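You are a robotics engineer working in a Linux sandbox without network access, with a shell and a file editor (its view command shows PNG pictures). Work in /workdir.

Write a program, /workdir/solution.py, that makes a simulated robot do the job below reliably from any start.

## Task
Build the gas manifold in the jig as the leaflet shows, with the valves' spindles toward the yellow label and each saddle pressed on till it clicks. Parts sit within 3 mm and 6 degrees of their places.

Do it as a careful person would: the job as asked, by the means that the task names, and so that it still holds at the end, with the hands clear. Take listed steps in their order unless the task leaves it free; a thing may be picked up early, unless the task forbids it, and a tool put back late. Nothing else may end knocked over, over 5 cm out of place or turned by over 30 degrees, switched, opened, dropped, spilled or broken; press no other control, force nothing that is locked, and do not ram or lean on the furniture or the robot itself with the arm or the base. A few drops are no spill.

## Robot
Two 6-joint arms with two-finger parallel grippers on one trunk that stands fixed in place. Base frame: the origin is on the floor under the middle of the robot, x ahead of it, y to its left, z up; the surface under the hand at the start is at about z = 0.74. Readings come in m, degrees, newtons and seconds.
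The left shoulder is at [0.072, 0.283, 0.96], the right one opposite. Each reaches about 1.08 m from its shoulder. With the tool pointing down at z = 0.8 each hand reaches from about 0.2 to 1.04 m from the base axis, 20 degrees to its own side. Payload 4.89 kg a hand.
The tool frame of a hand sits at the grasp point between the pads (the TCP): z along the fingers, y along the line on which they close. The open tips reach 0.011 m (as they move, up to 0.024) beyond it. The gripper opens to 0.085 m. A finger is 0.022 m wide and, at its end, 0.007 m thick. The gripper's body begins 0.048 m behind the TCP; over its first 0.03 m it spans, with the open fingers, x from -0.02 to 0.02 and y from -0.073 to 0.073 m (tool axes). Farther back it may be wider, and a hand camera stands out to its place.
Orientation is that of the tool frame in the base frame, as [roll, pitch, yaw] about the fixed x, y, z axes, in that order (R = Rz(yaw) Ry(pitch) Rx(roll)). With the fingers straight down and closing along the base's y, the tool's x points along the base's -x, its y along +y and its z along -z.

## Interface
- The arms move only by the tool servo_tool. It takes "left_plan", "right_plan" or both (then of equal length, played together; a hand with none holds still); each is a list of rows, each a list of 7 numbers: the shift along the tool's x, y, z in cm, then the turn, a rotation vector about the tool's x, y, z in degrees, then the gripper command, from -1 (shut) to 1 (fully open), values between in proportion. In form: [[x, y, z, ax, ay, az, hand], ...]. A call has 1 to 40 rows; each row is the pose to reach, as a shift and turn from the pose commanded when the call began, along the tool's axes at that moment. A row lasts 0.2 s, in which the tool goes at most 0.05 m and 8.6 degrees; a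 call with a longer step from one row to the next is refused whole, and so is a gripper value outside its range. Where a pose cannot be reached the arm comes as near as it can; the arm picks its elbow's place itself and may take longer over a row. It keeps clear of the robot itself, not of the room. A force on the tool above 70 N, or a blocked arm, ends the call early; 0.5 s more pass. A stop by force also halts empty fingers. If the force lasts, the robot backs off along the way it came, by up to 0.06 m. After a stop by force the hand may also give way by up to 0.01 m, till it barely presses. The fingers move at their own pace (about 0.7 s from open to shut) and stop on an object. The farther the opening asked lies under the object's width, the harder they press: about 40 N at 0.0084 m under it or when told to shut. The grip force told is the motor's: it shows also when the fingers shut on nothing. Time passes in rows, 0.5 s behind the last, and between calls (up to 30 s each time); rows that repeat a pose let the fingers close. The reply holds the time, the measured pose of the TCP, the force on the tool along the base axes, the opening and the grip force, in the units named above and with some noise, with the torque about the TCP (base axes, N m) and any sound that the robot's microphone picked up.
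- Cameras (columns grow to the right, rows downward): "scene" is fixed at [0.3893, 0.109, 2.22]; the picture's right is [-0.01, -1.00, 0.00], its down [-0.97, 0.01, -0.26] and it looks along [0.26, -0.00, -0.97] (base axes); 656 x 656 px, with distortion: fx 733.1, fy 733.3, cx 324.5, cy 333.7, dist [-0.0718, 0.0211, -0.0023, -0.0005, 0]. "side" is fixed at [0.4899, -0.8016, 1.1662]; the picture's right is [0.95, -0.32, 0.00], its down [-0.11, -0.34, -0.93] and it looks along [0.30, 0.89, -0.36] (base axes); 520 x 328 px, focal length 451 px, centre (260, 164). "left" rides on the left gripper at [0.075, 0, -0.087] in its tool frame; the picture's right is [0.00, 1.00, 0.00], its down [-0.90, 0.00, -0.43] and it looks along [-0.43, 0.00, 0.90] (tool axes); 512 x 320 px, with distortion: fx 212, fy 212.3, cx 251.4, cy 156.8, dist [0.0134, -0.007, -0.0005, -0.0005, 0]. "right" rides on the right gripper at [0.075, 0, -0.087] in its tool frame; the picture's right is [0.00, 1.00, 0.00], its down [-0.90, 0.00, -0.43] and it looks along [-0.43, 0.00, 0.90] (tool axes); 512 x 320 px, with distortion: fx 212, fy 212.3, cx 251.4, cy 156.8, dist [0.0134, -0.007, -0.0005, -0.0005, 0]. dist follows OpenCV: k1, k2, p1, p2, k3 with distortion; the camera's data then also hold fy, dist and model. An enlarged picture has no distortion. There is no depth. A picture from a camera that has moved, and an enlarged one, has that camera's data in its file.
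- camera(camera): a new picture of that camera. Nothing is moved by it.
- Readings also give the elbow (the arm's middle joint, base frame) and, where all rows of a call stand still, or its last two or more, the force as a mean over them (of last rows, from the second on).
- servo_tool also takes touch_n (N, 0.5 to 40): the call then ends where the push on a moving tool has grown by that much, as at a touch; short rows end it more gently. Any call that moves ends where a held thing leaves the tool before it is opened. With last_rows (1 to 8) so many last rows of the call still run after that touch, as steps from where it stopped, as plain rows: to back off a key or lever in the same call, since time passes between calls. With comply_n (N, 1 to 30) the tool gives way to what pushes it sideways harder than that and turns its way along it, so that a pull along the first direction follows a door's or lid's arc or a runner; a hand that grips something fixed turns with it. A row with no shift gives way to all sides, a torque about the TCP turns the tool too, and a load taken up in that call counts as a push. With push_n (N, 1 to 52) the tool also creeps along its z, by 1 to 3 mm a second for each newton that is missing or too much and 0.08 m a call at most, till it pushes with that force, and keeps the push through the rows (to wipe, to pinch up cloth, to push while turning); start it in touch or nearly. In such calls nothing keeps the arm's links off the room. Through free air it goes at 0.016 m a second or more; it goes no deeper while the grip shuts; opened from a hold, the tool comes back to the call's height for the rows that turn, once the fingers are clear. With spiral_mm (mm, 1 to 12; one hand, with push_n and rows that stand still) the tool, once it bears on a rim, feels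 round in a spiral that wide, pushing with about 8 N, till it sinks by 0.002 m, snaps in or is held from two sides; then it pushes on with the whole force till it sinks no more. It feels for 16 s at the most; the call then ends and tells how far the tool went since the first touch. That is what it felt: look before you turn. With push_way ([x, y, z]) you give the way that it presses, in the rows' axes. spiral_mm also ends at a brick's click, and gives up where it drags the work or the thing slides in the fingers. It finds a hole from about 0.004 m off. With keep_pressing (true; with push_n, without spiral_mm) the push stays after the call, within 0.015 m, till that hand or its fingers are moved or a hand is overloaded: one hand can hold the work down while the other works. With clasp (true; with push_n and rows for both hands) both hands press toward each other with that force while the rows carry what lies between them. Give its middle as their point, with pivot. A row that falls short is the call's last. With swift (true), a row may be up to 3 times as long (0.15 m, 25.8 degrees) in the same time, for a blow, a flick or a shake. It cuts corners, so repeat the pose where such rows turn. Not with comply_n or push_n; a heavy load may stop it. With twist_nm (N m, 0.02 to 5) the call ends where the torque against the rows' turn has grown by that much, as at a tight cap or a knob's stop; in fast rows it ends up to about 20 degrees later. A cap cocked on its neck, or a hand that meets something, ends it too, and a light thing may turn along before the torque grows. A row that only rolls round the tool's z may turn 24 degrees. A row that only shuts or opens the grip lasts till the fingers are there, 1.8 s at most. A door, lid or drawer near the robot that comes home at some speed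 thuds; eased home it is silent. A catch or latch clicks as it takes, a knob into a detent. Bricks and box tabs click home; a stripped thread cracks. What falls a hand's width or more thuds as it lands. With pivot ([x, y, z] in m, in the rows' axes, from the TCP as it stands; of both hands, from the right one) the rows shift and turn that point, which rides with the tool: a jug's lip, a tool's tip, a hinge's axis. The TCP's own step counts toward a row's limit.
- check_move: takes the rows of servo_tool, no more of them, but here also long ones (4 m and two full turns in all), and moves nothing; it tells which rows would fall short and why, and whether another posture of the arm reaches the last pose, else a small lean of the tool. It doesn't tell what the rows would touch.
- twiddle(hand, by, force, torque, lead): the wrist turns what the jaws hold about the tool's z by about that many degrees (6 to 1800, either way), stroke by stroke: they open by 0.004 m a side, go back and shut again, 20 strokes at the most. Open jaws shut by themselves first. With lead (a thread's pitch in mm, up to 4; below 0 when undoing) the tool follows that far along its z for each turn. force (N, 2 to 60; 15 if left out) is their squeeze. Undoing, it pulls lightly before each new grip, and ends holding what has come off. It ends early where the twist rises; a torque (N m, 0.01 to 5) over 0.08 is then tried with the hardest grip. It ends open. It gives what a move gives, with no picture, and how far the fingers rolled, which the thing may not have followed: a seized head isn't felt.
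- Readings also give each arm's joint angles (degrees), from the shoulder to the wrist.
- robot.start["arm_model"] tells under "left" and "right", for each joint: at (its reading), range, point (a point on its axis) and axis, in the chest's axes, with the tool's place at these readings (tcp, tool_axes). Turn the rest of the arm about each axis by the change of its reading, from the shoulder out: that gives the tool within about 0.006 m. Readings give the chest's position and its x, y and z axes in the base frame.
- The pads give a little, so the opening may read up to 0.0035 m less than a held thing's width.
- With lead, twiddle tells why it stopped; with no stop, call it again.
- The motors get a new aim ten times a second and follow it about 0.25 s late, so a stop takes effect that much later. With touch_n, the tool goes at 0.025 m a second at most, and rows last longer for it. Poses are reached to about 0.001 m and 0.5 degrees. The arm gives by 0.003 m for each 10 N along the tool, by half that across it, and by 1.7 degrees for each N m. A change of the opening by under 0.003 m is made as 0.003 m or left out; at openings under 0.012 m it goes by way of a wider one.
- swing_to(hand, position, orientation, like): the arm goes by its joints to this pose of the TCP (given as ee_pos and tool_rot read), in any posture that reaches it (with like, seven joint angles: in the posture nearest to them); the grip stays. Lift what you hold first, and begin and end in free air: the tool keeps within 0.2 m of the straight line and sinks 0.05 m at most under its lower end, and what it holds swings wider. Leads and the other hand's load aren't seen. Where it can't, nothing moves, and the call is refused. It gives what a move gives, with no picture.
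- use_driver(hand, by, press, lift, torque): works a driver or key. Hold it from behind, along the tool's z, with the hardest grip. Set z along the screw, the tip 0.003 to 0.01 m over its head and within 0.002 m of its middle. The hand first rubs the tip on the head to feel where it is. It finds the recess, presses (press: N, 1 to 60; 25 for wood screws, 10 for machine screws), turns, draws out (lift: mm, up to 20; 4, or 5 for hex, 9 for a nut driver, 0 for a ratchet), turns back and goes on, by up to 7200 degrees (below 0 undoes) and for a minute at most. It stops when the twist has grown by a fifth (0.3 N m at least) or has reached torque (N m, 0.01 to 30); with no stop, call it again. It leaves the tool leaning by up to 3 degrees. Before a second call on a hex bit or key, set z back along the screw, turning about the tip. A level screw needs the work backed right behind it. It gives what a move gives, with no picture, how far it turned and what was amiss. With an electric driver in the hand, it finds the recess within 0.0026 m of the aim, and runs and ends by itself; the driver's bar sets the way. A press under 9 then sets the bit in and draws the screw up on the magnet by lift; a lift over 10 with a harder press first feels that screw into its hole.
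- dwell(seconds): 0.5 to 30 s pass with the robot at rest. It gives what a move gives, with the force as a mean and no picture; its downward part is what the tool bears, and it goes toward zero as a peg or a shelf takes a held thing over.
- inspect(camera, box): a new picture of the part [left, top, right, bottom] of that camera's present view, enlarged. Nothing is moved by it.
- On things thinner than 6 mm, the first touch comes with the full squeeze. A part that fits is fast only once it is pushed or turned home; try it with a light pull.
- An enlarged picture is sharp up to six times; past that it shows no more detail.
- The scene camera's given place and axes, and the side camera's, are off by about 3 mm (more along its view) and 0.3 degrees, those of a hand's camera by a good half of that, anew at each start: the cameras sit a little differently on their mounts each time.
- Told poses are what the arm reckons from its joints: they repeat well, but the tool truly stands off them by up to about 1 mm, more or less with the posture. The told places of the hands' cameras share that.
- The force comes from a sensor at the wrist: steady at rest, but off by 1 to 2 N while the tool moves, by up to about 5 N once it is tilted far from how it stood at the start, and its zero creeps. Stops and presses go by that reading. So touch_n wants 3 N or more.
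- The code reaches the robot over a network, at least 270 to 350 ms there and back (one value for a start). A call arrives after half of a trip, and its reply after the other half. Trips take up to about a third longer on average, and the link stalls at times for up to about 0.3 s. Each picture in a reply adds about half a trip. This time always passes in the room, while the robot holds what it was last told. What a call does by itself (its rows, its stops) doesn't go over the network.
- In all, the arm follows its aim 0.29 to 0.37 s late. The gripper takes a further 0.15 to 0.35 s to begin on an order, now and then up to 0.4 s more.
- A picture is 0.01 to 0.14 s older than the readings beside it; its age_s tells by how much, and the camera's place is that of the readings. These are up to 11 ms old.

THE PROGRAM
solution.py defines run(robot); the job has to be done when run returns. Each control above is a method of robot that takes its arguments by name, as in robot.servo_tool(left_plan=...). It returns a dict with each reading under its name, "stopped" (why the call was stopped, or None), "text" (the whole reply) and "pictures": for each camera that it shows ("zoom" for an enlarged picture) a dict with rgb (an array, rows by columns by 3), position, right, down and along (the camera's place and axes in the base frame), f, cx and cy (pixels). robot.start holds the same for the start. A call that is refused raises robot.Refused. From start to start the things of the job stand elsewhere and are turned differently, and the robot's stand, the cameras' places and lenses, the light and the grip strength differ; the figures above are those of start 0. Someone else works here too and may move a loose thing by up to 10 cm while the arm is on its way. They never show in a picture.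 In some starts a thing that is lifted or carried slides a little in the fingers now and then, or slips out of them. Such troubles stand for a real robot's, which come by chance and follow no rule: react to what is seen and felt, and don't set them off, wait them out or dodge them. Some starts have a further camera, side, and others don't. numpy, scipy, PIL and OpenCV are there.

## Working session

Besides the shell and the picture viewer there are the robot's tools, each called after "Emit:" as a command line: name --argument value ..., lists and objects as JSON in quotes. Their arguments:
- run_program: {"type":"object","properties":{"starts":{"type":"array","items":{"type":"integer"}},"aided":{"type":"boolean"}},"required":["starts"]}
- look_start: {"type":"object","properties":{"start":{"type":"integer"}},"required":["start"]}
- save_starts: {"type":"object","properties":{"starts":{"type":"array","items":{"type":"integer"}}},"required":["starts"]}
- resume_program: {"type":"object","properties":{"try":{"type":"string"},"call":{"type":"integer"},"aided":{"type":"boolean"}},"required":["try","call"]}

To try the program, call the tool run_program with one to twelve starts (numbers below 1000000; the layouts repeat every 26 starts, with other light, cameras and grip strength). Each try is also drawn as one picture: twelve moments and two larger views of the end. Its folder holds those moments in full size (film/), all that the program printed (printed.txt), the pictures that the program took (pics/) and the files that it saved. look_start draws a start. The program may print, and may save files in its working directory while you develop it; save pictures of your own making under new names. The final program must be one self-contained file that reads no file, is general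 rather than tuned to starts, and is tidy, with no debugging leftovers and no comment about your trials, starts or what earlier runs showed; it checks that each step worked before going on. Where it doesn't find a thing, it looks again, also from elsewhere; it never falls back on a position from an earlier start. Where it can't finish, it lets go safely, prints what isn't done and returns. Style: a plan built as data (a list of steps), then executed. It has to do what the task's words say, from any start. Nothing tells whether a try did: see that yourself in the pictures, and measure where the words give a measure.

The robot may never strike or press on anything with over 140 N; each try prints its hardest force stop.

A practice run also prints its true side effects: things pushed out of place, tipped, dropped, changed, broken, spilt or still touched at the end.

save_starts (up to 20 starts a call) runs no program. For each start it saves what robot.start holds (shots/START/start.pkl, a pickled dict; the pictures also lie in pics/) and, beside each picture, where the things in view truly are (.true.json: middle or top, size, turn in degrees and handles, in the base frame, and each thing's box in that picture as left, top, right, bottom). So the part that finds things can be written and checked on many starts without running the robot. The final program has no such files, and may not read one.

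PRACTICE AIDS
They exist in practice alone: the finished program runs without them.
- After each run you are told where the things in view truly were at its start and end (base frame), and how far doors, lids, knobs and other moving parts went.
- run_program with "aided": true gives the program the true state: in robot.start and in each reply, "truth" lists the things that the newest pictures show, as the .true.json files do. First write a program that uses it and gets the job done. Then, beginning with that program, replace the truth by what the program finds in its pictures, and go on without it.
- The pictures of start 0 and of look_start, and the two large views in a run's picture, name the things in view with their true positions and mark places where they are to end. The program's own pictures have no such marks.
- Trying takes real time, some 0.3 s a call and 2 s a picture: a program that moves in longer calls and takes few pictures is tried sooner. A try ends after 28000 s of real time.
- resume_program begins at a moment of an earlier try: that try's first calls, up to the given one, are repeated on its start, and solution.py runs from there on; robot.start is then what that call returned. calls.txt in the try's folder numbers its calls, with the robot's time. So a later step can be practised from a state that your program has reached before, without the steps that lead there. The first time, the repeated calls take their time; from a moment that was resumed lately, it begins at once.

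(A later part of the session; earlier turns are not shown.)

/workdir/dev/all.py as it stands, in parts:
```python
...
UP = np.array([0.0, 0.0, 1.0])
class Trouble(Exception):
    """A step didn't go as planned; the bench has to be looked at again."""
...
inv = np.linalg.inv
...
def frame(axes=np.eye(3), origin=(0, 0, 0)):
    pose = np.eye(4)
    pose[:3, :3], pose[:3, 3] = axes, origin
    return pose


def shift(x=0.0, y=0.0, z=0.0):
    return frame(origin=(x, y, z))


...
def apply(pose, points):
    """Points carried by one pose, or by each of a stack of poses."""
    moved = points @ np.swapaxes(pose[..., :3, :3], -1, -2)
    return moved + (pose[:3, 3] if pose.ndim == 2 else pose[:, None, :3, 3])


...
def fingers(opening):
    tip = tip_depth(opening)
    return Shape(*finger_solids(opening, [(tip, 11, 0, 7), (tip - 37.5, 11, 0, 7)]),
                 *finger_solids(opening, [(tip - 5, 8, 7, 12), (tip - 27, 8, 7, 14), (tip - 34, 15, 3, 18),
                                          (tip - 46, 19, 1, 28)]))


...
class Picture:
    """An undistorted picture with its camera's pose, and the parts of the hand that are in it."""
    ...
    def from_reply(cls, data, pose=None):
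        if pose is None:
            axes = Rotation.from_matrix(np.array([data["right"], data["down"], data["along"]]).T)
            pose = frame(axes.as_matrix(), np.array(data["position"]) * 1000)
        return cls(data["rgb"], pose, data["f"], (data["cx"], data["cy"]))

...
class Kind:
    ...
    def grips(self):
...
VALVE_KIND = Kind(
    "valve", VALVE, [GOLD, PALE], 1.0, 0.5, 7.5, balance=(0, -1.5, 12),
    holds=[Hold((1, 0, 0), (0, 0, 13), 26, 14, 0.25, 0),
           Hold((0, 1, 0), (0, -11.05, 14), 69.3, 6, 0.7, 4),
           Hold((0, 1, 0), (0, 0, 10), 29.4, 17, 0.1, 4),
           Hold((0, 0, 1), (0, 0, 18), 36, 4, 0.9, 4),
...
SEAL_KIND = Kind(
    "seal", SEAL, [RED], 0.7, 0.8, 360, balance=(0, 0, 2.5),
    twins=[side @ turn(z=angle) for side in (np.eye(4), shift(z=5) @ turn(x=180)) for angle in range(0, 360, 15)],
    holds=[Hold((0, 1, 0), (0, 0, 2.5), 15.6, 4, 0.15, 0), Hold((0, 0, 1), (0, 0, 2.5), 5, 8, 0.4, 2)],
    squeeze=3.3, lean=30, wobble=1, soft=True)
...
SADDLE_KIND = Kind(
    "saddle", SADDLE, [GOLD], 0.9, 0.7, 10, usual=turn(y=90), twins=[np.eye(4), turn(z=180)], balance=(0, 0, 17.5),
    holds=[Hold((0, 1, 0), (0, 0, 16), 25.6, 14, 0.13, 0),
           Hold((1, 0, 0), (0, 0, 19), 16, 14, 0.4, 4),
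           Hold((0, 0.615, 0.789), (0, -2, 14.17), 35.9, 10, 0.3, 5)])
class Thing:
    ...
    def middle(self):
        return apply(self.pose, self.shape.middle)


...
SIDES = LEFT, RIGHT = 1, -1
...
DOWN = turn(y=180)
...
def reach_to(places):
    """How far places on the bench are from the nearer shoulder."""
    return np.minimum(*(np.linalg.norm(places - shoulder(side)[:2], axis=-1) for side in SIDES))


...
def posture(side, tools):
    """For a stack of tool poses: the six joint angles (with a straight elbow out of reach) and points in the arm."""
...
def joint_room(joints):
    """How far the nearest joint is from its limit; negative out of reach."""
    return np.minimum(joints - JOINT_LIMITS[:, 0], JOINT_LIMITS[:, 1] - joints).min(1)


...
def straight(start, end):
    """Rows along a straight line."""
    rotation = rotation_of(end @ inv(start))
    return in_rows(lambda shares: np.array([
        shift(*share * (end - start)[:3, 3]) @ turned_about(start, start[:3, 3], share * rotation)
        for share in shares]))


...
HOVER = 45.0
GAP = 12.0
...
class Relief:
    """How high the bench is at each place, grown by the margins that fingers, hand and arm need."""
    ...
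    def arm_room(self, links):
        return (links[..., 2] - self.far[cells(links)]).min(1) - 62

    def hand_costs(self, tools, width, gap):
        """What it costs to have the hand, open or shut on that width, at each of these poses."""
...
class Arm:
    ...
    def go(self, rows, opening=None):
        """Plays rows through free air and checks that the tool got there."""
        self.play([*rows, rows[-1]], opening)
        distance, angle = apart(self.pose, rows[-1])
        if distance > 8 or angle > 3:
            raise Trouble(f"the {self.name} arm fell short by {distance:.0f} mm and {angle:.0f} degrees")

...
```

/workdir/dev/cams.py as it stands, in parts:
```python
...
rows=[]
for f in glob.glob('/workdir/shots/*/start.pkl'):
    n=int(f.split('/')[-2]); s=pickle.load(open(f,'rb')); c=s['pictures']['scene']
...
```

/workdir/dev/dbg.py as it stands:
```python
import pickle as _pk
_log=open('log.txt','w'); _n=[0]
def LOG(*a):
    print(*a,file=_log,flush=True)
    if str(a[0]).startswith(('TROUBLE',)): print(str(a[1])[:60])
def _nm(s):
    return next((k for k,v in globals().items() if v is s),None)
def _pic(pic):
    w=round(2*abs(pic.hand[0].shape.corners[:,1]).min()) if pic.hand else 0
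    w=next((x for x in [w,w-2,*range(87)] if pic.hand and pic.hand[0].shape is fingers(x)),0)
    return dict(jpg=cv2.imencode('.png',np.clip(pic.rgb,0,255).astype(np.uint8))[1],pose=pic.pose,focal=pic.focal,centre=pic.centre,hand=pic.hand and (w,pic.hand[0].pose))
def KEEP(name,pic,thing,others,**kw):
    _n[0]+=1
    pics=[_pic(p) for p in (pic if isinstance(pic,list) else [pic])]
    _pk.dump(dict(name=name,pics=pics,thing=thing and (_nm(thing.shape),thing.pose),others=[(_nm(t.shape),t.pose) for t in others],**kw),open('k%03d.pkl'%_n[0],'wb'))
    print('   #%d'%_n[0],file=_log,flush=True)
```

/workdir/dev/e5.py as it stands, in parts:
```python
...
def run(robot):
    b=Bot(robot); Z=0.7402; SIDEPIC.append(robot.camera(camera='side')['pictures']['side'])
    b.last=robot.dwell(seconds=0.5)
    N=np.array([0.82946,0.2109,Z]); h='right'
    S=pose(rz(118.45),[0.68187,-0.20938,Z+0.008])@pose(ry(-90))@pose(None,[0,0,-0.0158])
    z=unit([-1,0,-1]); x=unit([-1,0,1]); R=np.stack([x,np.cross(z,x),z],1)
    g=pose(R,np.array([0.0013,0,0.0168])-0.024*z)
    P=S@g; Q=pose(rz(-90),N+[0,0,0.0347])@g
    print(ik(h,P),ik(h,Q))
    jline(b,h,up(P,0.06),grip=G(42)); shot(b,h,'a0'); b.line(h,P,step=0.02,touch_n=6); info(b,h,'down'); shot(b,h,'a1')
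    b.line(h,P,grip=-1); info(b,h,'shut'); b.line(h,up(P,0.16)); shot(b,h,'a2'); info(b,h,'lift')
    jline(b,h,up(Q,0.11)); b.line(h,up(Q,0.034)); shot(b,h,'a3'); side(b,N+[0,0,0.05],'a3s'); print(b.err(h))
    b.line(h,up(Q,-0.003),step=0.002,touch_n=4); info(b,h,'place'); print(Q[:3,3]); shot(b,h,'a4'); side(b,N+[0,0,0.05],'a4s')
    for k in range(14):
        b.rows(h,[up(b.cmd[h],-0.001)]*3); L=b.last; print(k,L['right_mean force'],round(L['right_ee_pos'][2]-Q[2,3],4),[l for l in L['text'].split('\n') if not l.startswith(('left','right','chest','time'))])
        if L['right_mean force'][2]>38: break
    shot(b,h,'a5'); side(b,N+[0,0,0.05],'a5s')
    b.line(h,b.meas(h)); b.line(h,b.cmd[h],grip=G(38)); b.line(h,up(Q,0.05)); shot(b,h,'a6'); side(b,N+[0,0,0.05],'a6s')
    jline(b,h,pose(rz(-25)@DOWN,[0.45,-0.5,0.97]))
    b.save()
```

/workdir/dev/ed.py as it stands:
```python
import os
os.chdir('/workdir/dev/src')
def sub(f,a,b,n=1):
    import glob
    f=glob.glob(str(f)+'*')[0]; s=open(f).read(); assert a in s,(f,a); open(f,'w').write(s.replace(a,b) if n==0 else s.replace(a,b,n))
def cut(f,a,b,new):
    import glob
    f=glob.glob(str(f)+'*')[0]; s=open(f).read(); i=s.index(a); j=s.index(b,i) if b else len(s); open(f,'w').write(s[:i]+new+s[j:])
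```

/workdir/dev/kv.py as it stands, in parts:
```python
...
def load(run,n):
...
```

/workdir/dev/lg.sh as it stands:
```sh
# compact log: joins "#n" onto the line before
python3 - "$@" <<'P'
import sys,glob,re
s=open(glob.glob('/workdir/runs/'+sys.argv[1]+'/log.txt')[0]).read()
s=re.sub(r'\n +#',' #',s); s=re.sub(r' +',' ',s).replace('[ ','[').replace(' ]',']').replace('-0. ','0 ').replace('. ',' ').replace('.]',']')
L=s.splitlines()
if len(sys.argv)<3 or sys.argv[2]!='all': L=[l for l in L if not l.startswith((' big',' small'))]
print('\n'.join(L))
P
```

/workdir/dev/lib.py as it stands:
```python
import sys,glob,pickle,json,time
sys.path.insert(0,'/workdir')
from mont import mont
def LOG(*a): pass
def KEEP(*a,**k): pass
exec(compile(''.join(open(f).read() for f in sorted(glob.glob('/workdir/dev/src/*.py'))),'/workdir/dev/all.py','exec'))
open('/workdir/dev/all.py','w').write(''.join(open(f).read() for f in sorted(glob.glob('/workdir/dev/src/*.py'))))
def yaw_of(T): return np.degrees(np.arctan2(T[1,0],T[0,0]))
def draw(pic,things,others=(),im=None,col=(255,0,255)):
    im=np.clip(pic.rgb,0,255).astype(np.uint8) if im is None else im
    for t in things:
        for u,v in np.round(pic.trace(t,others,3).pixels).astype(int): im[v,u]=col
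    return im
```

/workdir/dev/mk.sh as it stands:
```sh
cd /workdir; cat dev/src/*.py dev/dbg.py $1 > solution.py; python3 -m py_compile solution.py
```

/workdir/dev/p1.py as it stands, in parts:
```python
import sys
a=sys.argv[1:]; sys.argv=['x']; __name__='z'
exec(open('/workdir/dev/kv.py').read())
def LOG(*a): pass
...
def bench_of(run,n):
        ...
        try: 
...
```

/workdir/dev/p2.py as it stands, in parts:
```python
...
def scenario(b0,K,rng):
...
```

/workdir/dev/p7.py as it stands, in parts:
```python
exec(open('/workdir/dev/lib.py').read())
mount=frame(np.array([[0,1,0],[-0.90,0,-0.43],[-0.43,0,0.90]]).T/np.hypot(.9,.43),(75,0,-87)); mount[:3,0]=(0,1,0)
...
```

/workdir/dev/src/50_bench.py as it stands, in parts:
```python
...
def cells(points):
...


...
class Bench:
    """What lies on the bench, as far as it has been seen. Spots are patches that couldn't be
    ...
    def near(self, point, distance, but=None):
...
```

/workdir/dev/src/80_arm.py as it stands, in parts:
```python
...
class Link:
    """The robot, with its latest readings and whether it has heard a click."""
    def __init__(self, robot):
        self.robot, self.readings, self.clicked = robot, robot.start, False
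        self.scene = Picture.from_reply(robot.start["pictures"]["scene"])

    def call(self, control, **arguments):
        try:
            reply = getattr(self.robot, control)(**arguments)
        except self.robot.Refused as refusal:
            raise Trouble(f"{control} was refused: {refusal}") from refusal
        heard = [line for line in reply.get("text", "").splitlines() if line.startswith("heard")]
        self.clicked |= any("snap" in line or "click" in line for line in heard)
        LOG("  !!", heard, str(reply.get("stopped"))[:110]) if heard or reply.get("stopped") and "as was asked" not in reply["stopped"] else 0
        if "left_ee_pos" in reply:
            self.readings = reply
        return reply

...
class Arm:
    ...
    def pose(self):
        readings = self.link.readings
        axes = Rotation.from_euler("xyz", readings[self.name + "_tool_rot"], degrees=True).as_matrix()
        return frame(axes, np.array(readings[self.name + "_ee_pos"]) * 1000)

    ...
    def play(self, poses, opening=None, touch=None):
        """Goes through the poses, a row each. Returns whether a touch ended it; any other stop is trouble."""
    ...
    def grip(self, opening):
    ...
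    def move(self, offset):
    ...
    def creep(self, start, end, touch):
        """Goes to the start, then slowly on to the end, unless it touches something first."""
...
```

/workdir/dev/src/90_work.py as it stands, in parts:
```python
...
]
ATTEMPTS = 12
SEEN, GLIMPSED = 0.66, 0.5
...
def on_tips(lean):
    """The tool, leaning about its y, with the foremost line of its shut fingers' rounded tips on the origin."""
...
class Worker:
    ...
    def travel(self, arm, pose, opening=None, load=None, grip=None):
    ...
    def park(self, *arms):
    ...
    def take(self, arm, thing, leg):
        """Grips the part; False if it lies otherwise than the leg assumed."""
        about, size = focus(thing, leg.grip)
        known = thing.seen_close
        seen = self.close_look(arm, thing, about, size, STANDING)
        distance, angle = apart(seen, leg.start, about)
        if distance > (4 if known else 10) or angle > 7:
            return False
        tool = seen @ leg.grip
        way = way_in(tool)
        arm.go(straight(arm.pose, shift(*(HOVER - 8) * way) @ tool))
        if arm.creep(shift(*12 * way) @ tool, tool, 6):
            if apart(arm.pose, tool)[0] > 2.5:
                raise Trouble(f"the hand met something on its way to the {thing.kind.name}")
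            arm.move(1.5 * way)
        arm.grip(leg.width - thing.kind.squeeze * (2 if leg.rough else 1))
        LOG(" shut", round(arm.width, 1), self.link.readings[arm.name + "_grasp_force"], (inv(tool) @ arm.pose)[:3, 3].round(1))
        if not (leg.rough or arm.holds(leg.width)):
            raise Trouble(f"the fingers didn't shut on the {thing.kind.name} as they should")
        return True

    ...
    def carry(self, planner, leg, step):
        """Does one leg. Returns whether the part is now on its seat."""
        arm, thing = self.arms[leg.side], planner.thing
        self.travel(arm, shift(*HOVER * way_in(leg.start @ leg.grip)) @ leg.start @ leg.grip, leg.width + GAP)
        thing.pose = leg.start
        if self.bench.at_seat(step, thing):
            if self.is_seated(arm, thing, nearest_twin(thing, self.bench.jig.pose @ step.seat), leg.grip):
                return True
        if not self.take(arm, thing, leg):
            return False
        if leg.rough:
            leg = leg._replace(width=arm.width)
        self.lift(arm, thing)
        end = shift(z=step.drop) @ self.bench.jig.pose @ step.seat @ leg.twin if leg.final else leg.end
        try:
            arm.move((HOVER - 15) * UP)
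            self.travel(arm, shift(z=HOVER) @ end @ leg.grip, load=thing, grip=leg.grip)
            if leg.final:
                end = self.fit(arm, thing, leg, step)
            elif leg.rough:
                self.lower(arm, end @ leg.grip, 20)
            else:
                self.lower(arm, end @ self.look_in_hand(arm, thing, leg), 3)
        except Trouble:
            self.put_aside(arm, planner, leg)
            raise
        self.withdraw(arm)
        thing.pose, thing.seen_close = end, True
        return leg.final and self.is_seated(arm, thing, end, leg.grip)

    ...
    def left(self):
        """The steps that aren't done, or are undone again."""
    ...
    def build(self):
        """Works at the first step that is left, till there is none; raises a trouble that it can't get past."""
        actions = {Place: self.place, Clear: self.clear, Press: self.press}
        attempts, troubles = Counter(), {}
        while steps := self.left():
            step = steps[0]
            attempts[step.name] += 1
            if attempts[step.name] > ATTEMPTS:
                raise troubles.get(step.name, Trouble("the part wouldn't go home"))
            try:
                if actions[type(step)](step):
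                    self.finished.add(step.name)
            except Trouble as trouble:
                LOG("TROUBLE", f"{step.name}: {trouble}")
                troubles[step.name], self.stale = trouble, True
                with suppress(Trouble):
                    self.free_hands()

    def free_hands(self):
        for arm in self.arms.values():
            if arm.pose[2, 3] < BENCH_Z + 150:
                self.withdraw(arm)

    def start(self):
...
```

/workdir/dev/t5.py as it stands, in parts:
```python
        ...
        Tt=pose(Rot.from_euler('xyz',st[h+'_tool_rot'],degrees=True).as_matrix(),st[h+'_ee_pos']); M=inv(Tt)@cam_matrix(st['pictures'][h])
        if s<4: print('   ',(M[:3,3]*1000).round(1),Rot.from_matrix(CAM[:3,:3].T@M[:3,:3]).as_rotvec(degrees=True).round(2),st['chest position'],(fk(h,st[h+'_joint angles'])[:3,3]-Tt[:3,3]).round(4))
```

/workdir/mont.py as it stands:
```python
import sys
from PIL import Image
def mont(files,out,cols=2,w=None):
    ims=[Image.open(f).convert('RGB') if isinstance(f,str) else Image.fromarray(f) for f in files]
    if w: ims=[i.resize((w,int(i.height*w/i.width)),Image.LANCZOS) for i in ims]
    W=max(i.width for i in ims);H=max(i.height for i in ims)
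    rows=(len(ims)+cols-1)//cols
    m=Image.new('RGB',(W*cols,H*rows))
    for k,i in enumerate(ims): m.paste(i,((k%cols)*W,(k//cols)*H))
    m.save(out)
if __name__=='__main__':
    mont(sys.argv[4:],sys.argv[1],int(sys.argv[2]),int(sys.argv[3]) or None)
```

```bash
cd /workdir; for r in runs/01[2-9]_* runs/02*; do [ -f $r/log.txt ] && sh dev/lg.sh $(basename $r) | awk -v r=$(basename $r) '/^LEG/{leg=$0; n=0} /^ hand/{n++} /left the tool/&&/!!/{getline a; print r, substr(leg,7,62), "| hands",n, "|", substr($0,5,40), "|", a}'; done | cut -c1-200; grep -h "^ hand" runs/0{17,18,23}_*/log.txt | wc -l; for r in runs/01[78]_* runs/023*; do sh dev/lg.sh $(basename $r) | grep "^ hand" | python3 -c "
import sys,re
for l in sys.stdin:
    v=[float(x) for x in re.findall(r'-?\d+\.?\d*',l)]
    if max(map(abs,v[1:4]))>2.2 or max(map(abs,v[4:7]))>5: print('$r',l.strip())"; done
```

```text
012_start0 345.3 seal 1 on its spigot R [929 -312] w 15.1 c 3.3 tilt [30  | hands 2 | [] stopped in row 5 (right hand): the he |  aside True 14.8 [828 200 812]
015_start2 293.7 seal 3 on its spigot R [959 -308] w 15.6 c 2.5 tilt [30  | hands 0 | [] stopped in row 2 (right hand): the he | TROUBLE seal 3 on its spigot: stopped in row 2 (right hand): the held t
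015_start3 11.1 valve 1 in its nest L [747 462] w 26.0 c 1.7 tilt [0 0]  | hands 0 | [] stopped in row 2 (left hand): the hel |  aside False 16.400000000000002 [742 454 819]
015_start3 120.4 valve 1 in its nest L [930 498] w 26.0 c 1.7 tilt [0 0]  | hands 0 | ['heard: thud'] stopped in row 7 (left h |  aside False 16.400000000000002 [842 325 861]
015_start3 276.7 valve 3 in its nest L [1006 376] w 69.3 c 6.4 tilt [-15  | hands 0 | [] stopped in row 13 (left hand): the he |  aside False 59.2 [819 163 831]
015_start3 306.3 valve 3 in its nest L [755 130] w 69.3 c 5.1 tilt [0 -0] | hands 1 | [] stopped in row 2 (left hand): the hel |  aside False 59.2 [820 158 796]
015_start3 539.8 valve 4 in its nest L [788 461] w 69.3 c 4.8 tilt [15 15 | hands 0 | [] stopped in row 1 (left hand): the hel |  aside False 59.2 [781 469 821]
015_start5 199.8 seal 1 on its spigot R [925 -238] w 15.6 c 2.5 tilt [30  | hands 0 | [] stopped in row 2 (right hand): the he | TROUBLE seal 1 on its spigot: stopped in row 2 (right hand): the held t
015_start6 225.1 seal 2 on its spigot R [865 -289] w 15.6 c 2.5 tilt [30  | hands 0 | [] stopped in row 2 (right hand): the he | TROUBLE seal 2 on its spigot: stopped in row 2 (right hand): the held t
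015_start6 602.1 saddle 2 clicked on L [705 0] w 25.6 c 5.3 tilt [-45 45] | hands 3 | [] stopped in row 14 (left hand): the he | TROUBLE saddle 2 clicked on: stopped in row 14 (left hand): the held th
015_start7 460.8 saddle 4 clicked on R [762 -432] w 25.6 c 10.7 tilt [-30 | hands 1 | [] stopped in row 3 (right hand): the he |  aside False 15.100000000000001 [740 -422 773]
016_start0 167.4 valve 3 in its nest L [1066 416] w 69.3 c 5.3 tilt [30 3 | hands 0 | [] stopped in row 6 (left hand): the hel |  aside False 59.2 [958 211 815]
017_start3 343.8 saddle 1 over its valve L [813 -143] w 25.6 c 5.2 tilt [ | hands 0 | ['heard: thud'] stopped in row 7 (left h |  aside False 16.0 [813 -75 899]
017_start8 67.1 valve 2 in its nest L [935 304] w 26.0 c 1.7 tilt [0 -0]  | hands 0 | [] stopped in row 2 (left hand): the hel |  aside False 15.8 [934 304 819]
017_start8 446.7 pipe on the valves L [702 86] w 16.24 c 0.1 tilt [0 0]  | hands 0 | [] stopped in row 2 (left hand): the hel |  aside False 5.6 [712 143 813]
018_start12 193.4 seal 2 on its spigot R [952 -222] w 15.6 c 2.5 tilt [30  | hands 0 | [] stopped in row 2 (right hand): the he | TROUBLE seal 2 on its spigot: stopped in row 2 (right hand): the held 
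018_start31 178.1 valve 4 in its nest L [1036 284] w 69.3 c 11.7 tilt [30  | hands 0 | ['heard: thud'] stopped in row 13 (left  |  aside False 59.3 [848 223 871]
019_start11 116.3 valve 3 in its nest L [1012 303] w 69.3 c 5.7 tilt [15 1 | hands 0 | [] stopped in row 6 (left hand): the hel |  aside False 59.1 [917 82 851]
020_start11 154.6 valve 1 in its nest L [887 366] w 26.0 c 3.8 tilt [15 15 | hands 0 | ['heard: thud'] stopped in row 5 (left h |  aside False 16.1 [896 351 886]
020_start11 356.5 valve 3 in its nest L [890 356] w 26.0 c 2.5 tilt [15 15 | hands 0 | [] stopped in row 2 (left hand): the hel |  aside False 16.1 [884 352 820]
020_start11 389.5 valve 3 in its nest L [856 370] w 26.0 c 2.5 tilt [15 15 | hands 0 | [] stopped in row 9 (left hand): the hel |  aside False 15.6 [887 185 858]
023_start10 249.0 seal 3 on its spigot R [891 -313] w 15.6 c 2.2 tilt [30  | hands 0 | [] stopped in row 2 (right hand): the he |  aside True 12.9 [892 -304 831]
023_start11 190.2 valve 4 in its nest L [876 340] w 26.0 c 2.8 tilt [15 15 | hands 0 | [] stopped in row 1 (left hand): the hel |  aside False 16.1 [875 342 798]
023_start11 607.4 saddle 3 over its valve R [817 -329] w 25.6 c 10.6 tilt  | hands 0 | [] stopped in row 4 (right hand): the he |  aside False 15.2 [812 -302 863]
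023_start53 361.5 saddles out of the pipe's way R [791 -314] w 25.6 c 11.1 | hands 0 | [] stopped in row 3 (right hand): the he |  aside False 15.6 [813 -330 812]
023_start54 564.7 saddle 4 over its valve R [1014 -35] w 25.6 c 10.8 tilt  | hands 0 | ['heard: thud'] stopped in row 6 (right  |  aside False 15.9 [983 -48 970]
024_start58 865.4 saddle 1 over its valve R [1082 -299] w 33.0 c 7.1 tilt  | hands 0 | [] stopped in row 1 (right hand): the he |  aside False 12.4 [1069 -294 830]
285
runs/017_start3 hand 0.84 [-3 0.1 -0.6] [-0.1 0.6 0.2] 25.6 #51
runs/018_start26 hand 0.95 [-0.9 -0.1 0.5] [0 8.9 0.2] 16.4 #35
runs/018_start26 hand 0.92 [-3.2 -0.1 3] [0 7.4 0.3] 16.4 #37
runs/018_start26 hand 0.95 [-19.5 -0.2 -11.1] [0 -11.3 0.1] 16.7 #42
runs/018_start26 hand 0.8 [0.2 -0.3 -1.1] [0 -19 0] 16.7 #44
runs/023_start11 hand 0.89 [0.8 0.2 3.7] [-0.1 1.5 -0.1] 26.0 #10
runs/023_start52 hand 0.9 [0.2 -0.2 3] [0 -0.7 0.1] 25.9 #7
runs/023_start54 hand 0.88 [0.9 0 2.3] [0 -1.3 -0] 26.1 #15
```

```bash
cd /workdir; cat > dev/var.py <<'E'
exec(open('/workdir/dev/lib.py').read())
np.set_printoptions(suppress=True,linewidth=200,precision=3)
R={}
def add(k,v): R.setdefault(k,[]).append(np.ravel(v))
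keys=Counter()
for f in sorted(glob.glob('/workdir/shots/*/start.pkl')):
    s=pickle.load(open(f,'rb')); keys.update(s.keys()); keys.update(s['pictures'].keys())
    for k in ('left_ee_pos','right_ee_pos','left_gripper_width','chest position','chest axes','left_joint angles','right_joint angles'): add(k,s[k])
    for n in ('left','right'):
        c=s['pictures'][n]; T=frame(Rotation.from_euler('xyz',s[n+'_tool_rot'],degrees=True).as_matrix(),np.array(s[n+'_ee_pos'])*1000)
        m=inv(T)@Picture.from_reply(c).pose; add('mount',[*m[:3,3],*m[:3,2]]); add('lens',[c['f'],c['cx'],c['cy'],*c['rgb'].shape[:2]])
        j=posture(dict(left=1,right=-1)[n],T[None])[0][0]; add('ik',j-np.array(s[n+'_joint angles'])[[0,1,3,4,5,6]]*[dict(left=1,right=-1)[n],1,1,1,1,dict(left=1,right=-1)[n]] if 0 else abs(j)-abs(np.array(s[n+'_joint angles'])[[0,1,3,4,5,6]]))
    for t in json.load(open(f.replace('start.pkl','pics/000_scene.true.json'))) if 1 else []:
        if isinstance(t,dict) and 'centre' in t: add(t['name'],t['centre'])
print(dict(keys))
for k,v in R.items(): v=np.array(v,float); print(k,len(v),v.min(0),v.max(0))
E
python3 dev/var.py; head -c 600 shots/55/pics/000_scene.true.json
```

```text
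{'stopped': 86, 'text': 86, 'time_s': 86, 'left_ee_pos': 86, 'left_tool_rot': 86, 'left_force': 86, 'left_moment': 86, 'left_gripper_width': 86, 'left_grasp_force': 86, 'left_joint angles': 86, 'left_elbow': 86, 'right_ee_pos': 86, 'right_tool_rot': 86, 'right_force': 86, 'right_moment': 86, 'right_gripper_width': 86, 'right_grasp_force': 86, 'right_joint angles': 86, 'right_elbow': 86, 'chest position': 86, 'chest axes': 86, 'pictures': 86, 'arm_model': 86, 'scene': 86, 'right': 86, 'left': 86, 'side': 86}
left_ee_pos 86 [0.491 0.098 1.008] [0.701 0.345 1.113]
right_ee_pos 86 [ 0.385 -0.62   1.006] [ 0.716 -0.168  1.112]
left_gripper_width 86 [0.085] [0.085]
chest position 86 [-0.   -0.    0.96] [0.   0.   0.96]
chest axes 86 [ 1. -0.  0.  0.  1.  0.  0.  0.  1.] [1. 0. 0. 0. 1. 0. 0. 0. 1.]
left_joint angles 86 [-5.7 -7.1  0.  79.6 93.4 89.8 -5.7] [ 20.   22.5   0.  105.3 109.5  90.1  20.1]
right_joint angles 86 [-52.1 -18.3   0.   79.7  94.3  89.9 -52.2] [ 13.6  24.6   0.  118.1 110.1  90.3  13.6]
mount 172 [ 73.9    -1.032 -87.732  -0.433  -0.002   0.901] [ 77.1     1.1   -86.6    -0.428   0.003   0.904]
lens 172 [212.  251.4 156.8 320.  512. ] [212.  251.4 156.8 320.  512. ]
ik 172 [-0.075 -0.072 -0.128 -0.117 -0.075 -0.094] [0.076 0.088 0.139 0.131 0.1   0.098]
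{"time_s": 0.0, "things": [{"name": "short manifold pipe", "centre": [0.728, 0.078, 0.769], "size": [0.45, 0.04, 0.06], "yaw": -88.0, "tilt": 0, "foot_top_z": [0.739, 0.799], "box": [172, 399, 409, 494]}, {"name": "clip-on valve", "centre": [0.73, 0.453, 0.758], "size": [0.026, 0.07, 0.036], "yaw": -77.0, "tilt": 0, "foot_top_z": [0.74, 0.776], "box": [121, 365, 155, 388]}, {"name": "valve seal", "centre": [0.953, -0.035, 0.762], "size": [0.016, 0.015, 0.005], "yaw": -120.0, "tilt": 0, "foot_top_z": [0.76, 0.765], "box": [439, 415, 450, 423]}, {"name": "clip-on valve", "centre": [0.921, 0.337,
```

```bash
cd /workdir && cat > /tmp/e1.py <<'E'
exec(open('/workdir/dev/ed.py').read())
cut(90,'''        arm.go(straight(arm.pose, shift(*(HOVER - 8) * way) @ tool))
        if arm.creep(shift(*12''','''        arm.grip(leg.width - thing''','''        tips = apply(tool, fingers(round(leg.width)).corners)
        floor = Relief(self.bench, thing).tight[cells(tips[tips[:, 2] < tips[:, 2].min() + 1])].max()
        thin = apply(seen, thing.shape.corners)[:, 2].max() < floor + 8
        arm.go(straight(arm.pose, shift(*(HOVER - 8) * way) @ tool))
        if arm.creep(shift(*12 * way) @ tool, shift(*-5 * thin * way) @ tool, 4 if thin else 6):
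            if (arm.pose - tool)[:3, 3] @ way > 2.5:
                raise Trouble(f"the hand met something on its way to the {thing.kind.name}")
            if not thin:
                arm.move(1.5 * way)
''')
sub(90,'''        """Grips the part; False if it lies otherwise than the leg assumed."""''','''        """Grips the part, a thin one with the finger tips down on what it lies on.
        Returns False if it lies otherwise than the leg assumed."""''')
sub(90,'''        if not self.take(arm, thing, leg):
            return False
        if leg.rough:
            leg = leg._replace(width=arm.width)
''','''        if not self.take(arm, thing, leg):
            return False
        if leg.rough:
            leg = leg._replace(width=arm.width)
''')
cut(90,'''        attempts, troubles = Counter(), {}''','''    def free_hands''','''        attempts, troubles = Counter(), Counter()
        while steps := self.left():
            step = steps[0]
            attempts[step.name] += 1
            if attempts[step.name] > ATTEMPTS:
                raise Trouble(f"{ATTEMPTS} attempts at one step have failed")
            try:
                if actions[type(step)](step):
                    self.finished.add(step.name)
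            except Trouble as trouble:
                LOG("TROUBLE", f"{step.name}: {trouble}")
                troubles[step.name, str(trouble)] += 1
                if troubles[step.name, str(trouble)] > REPEATS:
                    raise
                self.stale = True
                with suppress(Trouble):
                    self.free_hands()

''')
sub(90,'ATTEMPTS = 12','ATTEMPTS, REPEATS = 16, 4')
E
python3 /tmp/e1.py; grep -n "INJ\|seal 1\|servo" runs/024_start59/calls.txt | head -3; head -5 runs/024_start59/calls.txt; awk '$0~/ 53[0-9]\./' runs/024_start59/calls.txt | head -5; python3 dev/kv.py 024_start59 a 3 500 30
```

```text
1:1 4.1 s servo_tool
2:2 7.5 s servo_tool
3:3 9.5 s servo_tool
1 4.1 s servo_tool
2 7.5 s servo_tool
3 9.5 s servo_tool
4 9.8 s inspect
5 12.0 s servo_tool
203 533.7 s servo_tool
204 534.0 s inspect
205 538.0 s servo_tool
206 538.3 s inspect
```

View /workdir/v/a.png

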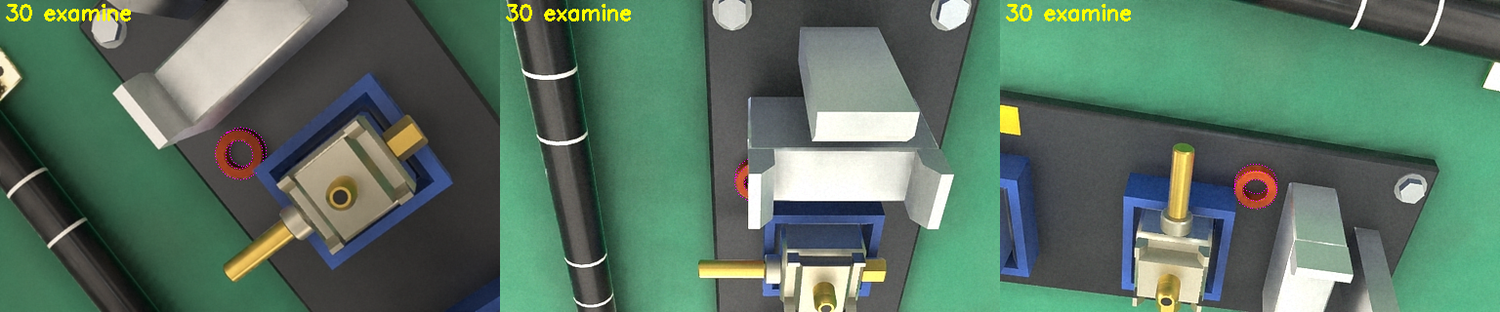

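```bash
cd /workdir && cat > dev/t_drag.py <<'E'
def run(robot):
    link=Link(robot)
    link.readings=link.call('dwell',seconds=0.5)
    for n in ('left','right'):
        if n not in robot.start['pictures']: robot.start['pictures'][n]=link.call('camera',camera=n)['pictures'][n]
    arm=Arm(link,'left',LEFT); other=Arm(link,'right',RIGHT)
    def seal():
        T=link.call('camera',camera='scene').get('truth') or []
        return [t['centre'] for t in T if 'seal' in t['name'] and t['centre'][1]>0]
    print(arm.pose[:3,3].round(),other.pose[:3,3].round())
    w=Worker.__new__(Worker); w.link,w.bench=link,Bench(); w.arms={LEFT:arm,RIGHT:other}; w.busy=arm
    for a in (arm,other):
        if a.pose[2,3]<900: a.move(80*UP)
    w.park()
    top=shift(790,138,753.2)@DOWN@on_tips(0)
    w.travel(arm,shift(z=90)@top,0)
    for touch in (3,8):
        t=arm.creep(shift(z=12)@top,shift(z=-4)@top,touch); s=arm.pose
        print('touch',t,(s-top)[:3,3].round(1),link.readings['left_force'])
        s=shift(z=-0.3*touch)@s
        arm.play([shift(x=-k)@s for k in np.arange(0,16,1.5)]); print((arm.pose-top)[:3,3].round(1),link.readings['left_force'])
        arm.move(60*UP); w.park(); print(seal())
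        break
_Link=Link.__init__
def _li(self,robot):
    self.robot,self.readings,self.clicked=robot,robot.start,False
Link.__init__=_li
E
sh dev/mk.sh dev/t_drag.py
```

```text
(no output)
```

Emit:
resume_program --try "024_start59" --call 206 --aided true

```text
start 59: the program ran to its end; ended at 569 s after 12 calls; force stops 0; side effects: none; picture: runs/028_start59/film.png
truly, at the start (base frame, m): short manifold pipe middle [0.734, 0.01, 0.769], turned -92.0 degrees; clip-on valve middle [1.036, 0.279, 0.758], turned -19.0 degrees; valve seal middle [0.839, -0.291, 0.762], turned -75.0 degrees; clip-on valve middle [0.97, 0.411, 0.758], turned 14.0 degrees; valve seal middle [0.85, -0.332, 0.762], turned -75.0 degrees; clip-on valve middle [0.922, 0.269, 0.758], turned -112.0 degrees; valve seal middle [0.861, -0.372, 0.762], turned -75.0 degrees; clip-on valve middle [0.91, 0.153, 0.758], turned -64.0 degrees; valve seal middle [0.872, -0.413, 0.762], turned -75.0 degrees; spring saddle middle [0.666, -0.237, 0.748], turned -113.0 degrees; spring saddle middle [0.663, -0.062, 0.748], turned -106.0 degrees; spring saddle middle [0.771, -0.42, 0.748], turned -139.0 degrees; spring saddle middle [0.999, -0.343, 0.748], turned -75.0 degrees; seal board middle [0.855, -0.352, 0.751], turned -75.0 degrees
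truly, at the end (base frame, m): short manifold pipe middle [0.732, 0.011, 0.769], turned -92.0 degrees; clip-on valve middle [0.818, -0.038, 0.774], turned -90.0 degrees; valve seal middle [0.839, -0.291, 0.762], turned -75.0 degrees; clip-on valve middle [0.819, -0.113, 0.774], turned -90.0 degrees; valve seal middle [0.85, -0.332, 0.762], turned -75.0 degrees; clip-on valve middle [0.819, 0.037, 0.774], turned -90.0 degrees; valve seal middle [0.861, -0.372, 0.762], turned -75.0 degrees; clip-on valve middle [0.819, 0.112, 0.774], turned -90.0 degrees; valve seal middle [0.805, 0.139, 0.75], turned 24.0 degrees; spring saddle middle [0.666, -0.237, 0.748], turned -113.0 degrees; spring saddle middle [0.663, -0.062, 0.748], turned -106.0 degrees; spring saddle middle [0.771, -0.42, 0.748], turned -139.0 degrees; spring saddle middle [0.999, -0.343, 0.748], turned -75.0 degrees
[788. 136. 884.] [ 360. -579.  970.]
touch True [0.6 0.2 1.3] [0.0, 0.4, 0.7]
[-14.1   0.1   0.6] [0.8, 0.0, -0.4]
[[0.805, 0.139, 0.75]]
```

```bash
cd /workdir && python3 - <<'E'
s=open('dev/t_drag.py').read()
s=s.replace("s=shift(z=-0.3*touch)@s","s=shift(z=-2.5)@s; arm.play([s]*3); print((arm.pose-top)[:3,3].round(1),link.readings['left_force']); s=arm.pose")
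open('dev/t_drag.py','w').write(s)
E
sh dev/mk.sh dev/t_drag.py
```

```text
(no output)
```

Emit:
resume_program --try "024_start59" --call 206 --aided true

```text
start 59: the program ran to its end; ended at 571 s after 13 calls; force stops 0; side effects: none; picture: runs/029_start59/film.png
truly, at the start (base frame, m): short manifold pipe middle [0.734, 0.01, 0.769], turned -92.0 degrees; clip-on valve middle [1.036, 0.279, 0.758], turned -19.0 degrees; valve seal middle [0.839, -0.291, 0.762], turned -75.0 degrees; clip-on valve middle [0.97, 0.411, 0.758], turned 14.0 degrees; valve seal middle [0.85, -0.332, 0.762], turned -75.0 degrees; clip-on valve middle [0.922, 0.269, 0.758], turned -112.0 degrees; valve seal middle [0.861, -0.372, 0.762], turned -75.0 degrees; clip-on valve middle [0.91, 0.153, 0.758], turned -64.0 degrees; valve seal middle [0.872, -0.413, 0.762], turned -75.0 degrees; spring saddle middle [0.666, -0.237, 0.748], turned -113.0 degrees; spring saddle middle [0.663, -0.062, 0.748], turned -106.0 degrees; spring saddle middle [0.771, -0.42, 0.748], turned -139.0 degrees; spring saddle middle [0.999, -0.343, 0.748], turned -75.0 degrees; seal board middle [0.855, -0.352, 0.751], turned -75.0 degrees
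truly, at the end (base frame, m): short manifold pipe middle [0.732, 0.011, 0.769], turned -92.0 degrees; clip-on valve middle [0.818, -0.038, 0.774], turned -90.0 degrees; valve seal middle [0.839, -0.291, 0.762], turned -75.0 degrees; clip-on valve middle [0.819, -0.113, 0.774], turned -90.0 degrees; valve seal middle [0.85, -0.332, 0.762], turned -75.0 degrees; clip-on valve middle [0.819, 0.037, 0.774], turned -90.0 degrees; valve seal middle [0.861, -0.372, 0.762], turned -75.0 degrees; clip-on valve middle [0.819, 0.112, 0.774], turned -90.0 degrees; valve seal middle [0.805, 0.14, 0.75], turned 22.0 degrees; spring saddle middle [0.666, -0.237, 0.748], turned -113.0 degrees; spring saddle middle [0.663, -0.062, 0.748], turned -106.0 degrees; spring saddle middle [0.771, -0.42, 0.748], turned -139.0 degrees; spring saddle middle [0.999, -0.343, 0.748], turned -75.0 degrees
[788. 136. 884.] [ 359. -579.  970.]
touch True [0.4 0.  1.3] [0.6, 0.0, 1.3]
[0.5 0.3 1.1] [-0.7, -2.0, 5.6]
[-14.6   0.7  -1. ] [0.7, 0.1, -0.1]
[[0.805, 0.14, 0.75]]
```

```bash
cd /workdir && cat > dev/p8.py <<'E'
import sys
B=sys.argv[1:]; sys.argv=['x','none']
exec(open('/workdir/dev/p2.py').read())
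K=dict(v=VALVE_KIND,r=SEAL_KIND,s=SADDLE_KIND)[B[0]]; rng=np.random.default_rng(int(B[1]))
Bs=[bench_of(r,1) for r in ('018_start11','018_start9','018_start12')]; want=list(map(int,B[2:]))
for i in range(max(want)+1):
    b,t,goal=scenario(Bs[i%3],K,rng)
    if i not in want: continue
    print(i,t.middle.round(),reach_to(t.middle[:2]).round(),[(o.kind.name,(o.middle-t.middle).round()[:2].tolist()) for o in b.near(t.middle,40,t) if o.shape.radius<100])
    g=K.grips(); R=Relief(b,t)
    tools=((t.pose@np.array(K.twins))[:,None]@g.poses).reshape(-1,4,4); W=np.tile(g.widths,len(K.twins)); ok=tools[:,2,2]<-0.48; tools,W=tools[ok],W[ok]
    hc=np.full(len(tools),np.inf)
    for w in np.unique(W): hc[W==w]=R.hand_costs(tools[W==w],w,GAP)
    f=np.isfinite(hc); print(' hand ok leans',Counter(np.degrees(np.arccos(-tools[f,2,2])).round().astype(int).tolist()))
    for side in SIDES:
        j,l=posture(side,tools); r=np.minimum(joint_room(j),joint_room(posture(side,shift(z=HOVER)@tools)[0])); c=R.arm_room(l)
        print(' ',side,(r>0).sum(),((r>0)&(c>0)).sum(),((r>0)&f).sum(),((r>0)&f&(c>0)).sum())
E
python3 dev/p8.py r 2 10 16 47
```

```text
10 [ 896. -278.  742.] 848.0 [('seal board', [-45.0, -36.0]), ('saddle', [25.0, 32.0])]
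 hand ok leans Counter()
  1 1 0 0 0
  -1 12536 11335 0 0
16 [ 904. -220.  742.] 867.0 [('seal board', [-52.0, -94.0]), ('saddle', [10.0, 28.0]), ('saddle', [18.0, -26.0])]
 hand ok leans Counter()
  1 679 249 0 0
  -1 11404 10033 0 0
47 [881.  25. 742.] 911.0 [('saddle', [23.0, 35.0])]
 hand ok leans Counter({30: 2, 45: 2})
  1 9295 8010 0 0
  -1 6728 5490 0 0
```

```bash
cd /workdir && ls dev dev/src && wc -l dev/src/* && cat dev/mk.sh
```

```text
dev:
P1.json
P2.json
P3.json
all.py
base0.py
c1.py
c2.py
c3.py
c4.py
c5.py
cams.py
dbg.py
e1.py
e2.py
e3.py
e4.py
e5.py
ed.py
fit0.py
good014.py
inject.py
kv.py
lg.sh
lib.py
m1.py
m2.py
m3.py
m4.py
mk.sh
p1.py
p2.py
p3.py
p4.py
p5.py
p6.py
p7.py
p8.py
s1.py
s2.py
s3.py
show.py
src
src_015
src_023
t1.py
t2.py
t3.py
t4.py
t5.py
t_drag.py
var.py
z1.py
z10.py
z2.py
z3.py
z4.py
z5.py
z6.py
z7.py
z8.py
z9.py

dev/src:
10_geometry.py
20_shapes.py
30_vision.py
40_kinds.py
50_bench.py
60_reach.py
70_planner.py
80_arm.py
90_work.py
    80 dev/src/10_geometry.py
   209 dev/src/20_shapes.py
   278 dev/src/30_vision.py
   139 dev/src/40_kinds.py
   238 dev/src/50_bench.py
   100 dev/src/60_reach.py
   348 dev/src/70_planner.py
   131 dev/src/80_arm.py
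   488 dev/src/90_work.py
  2011 total
cd /workdir; cat dev/src/*.py dev/dbg.py $1 > solution.py; python3 -m py_compile solution.py
```

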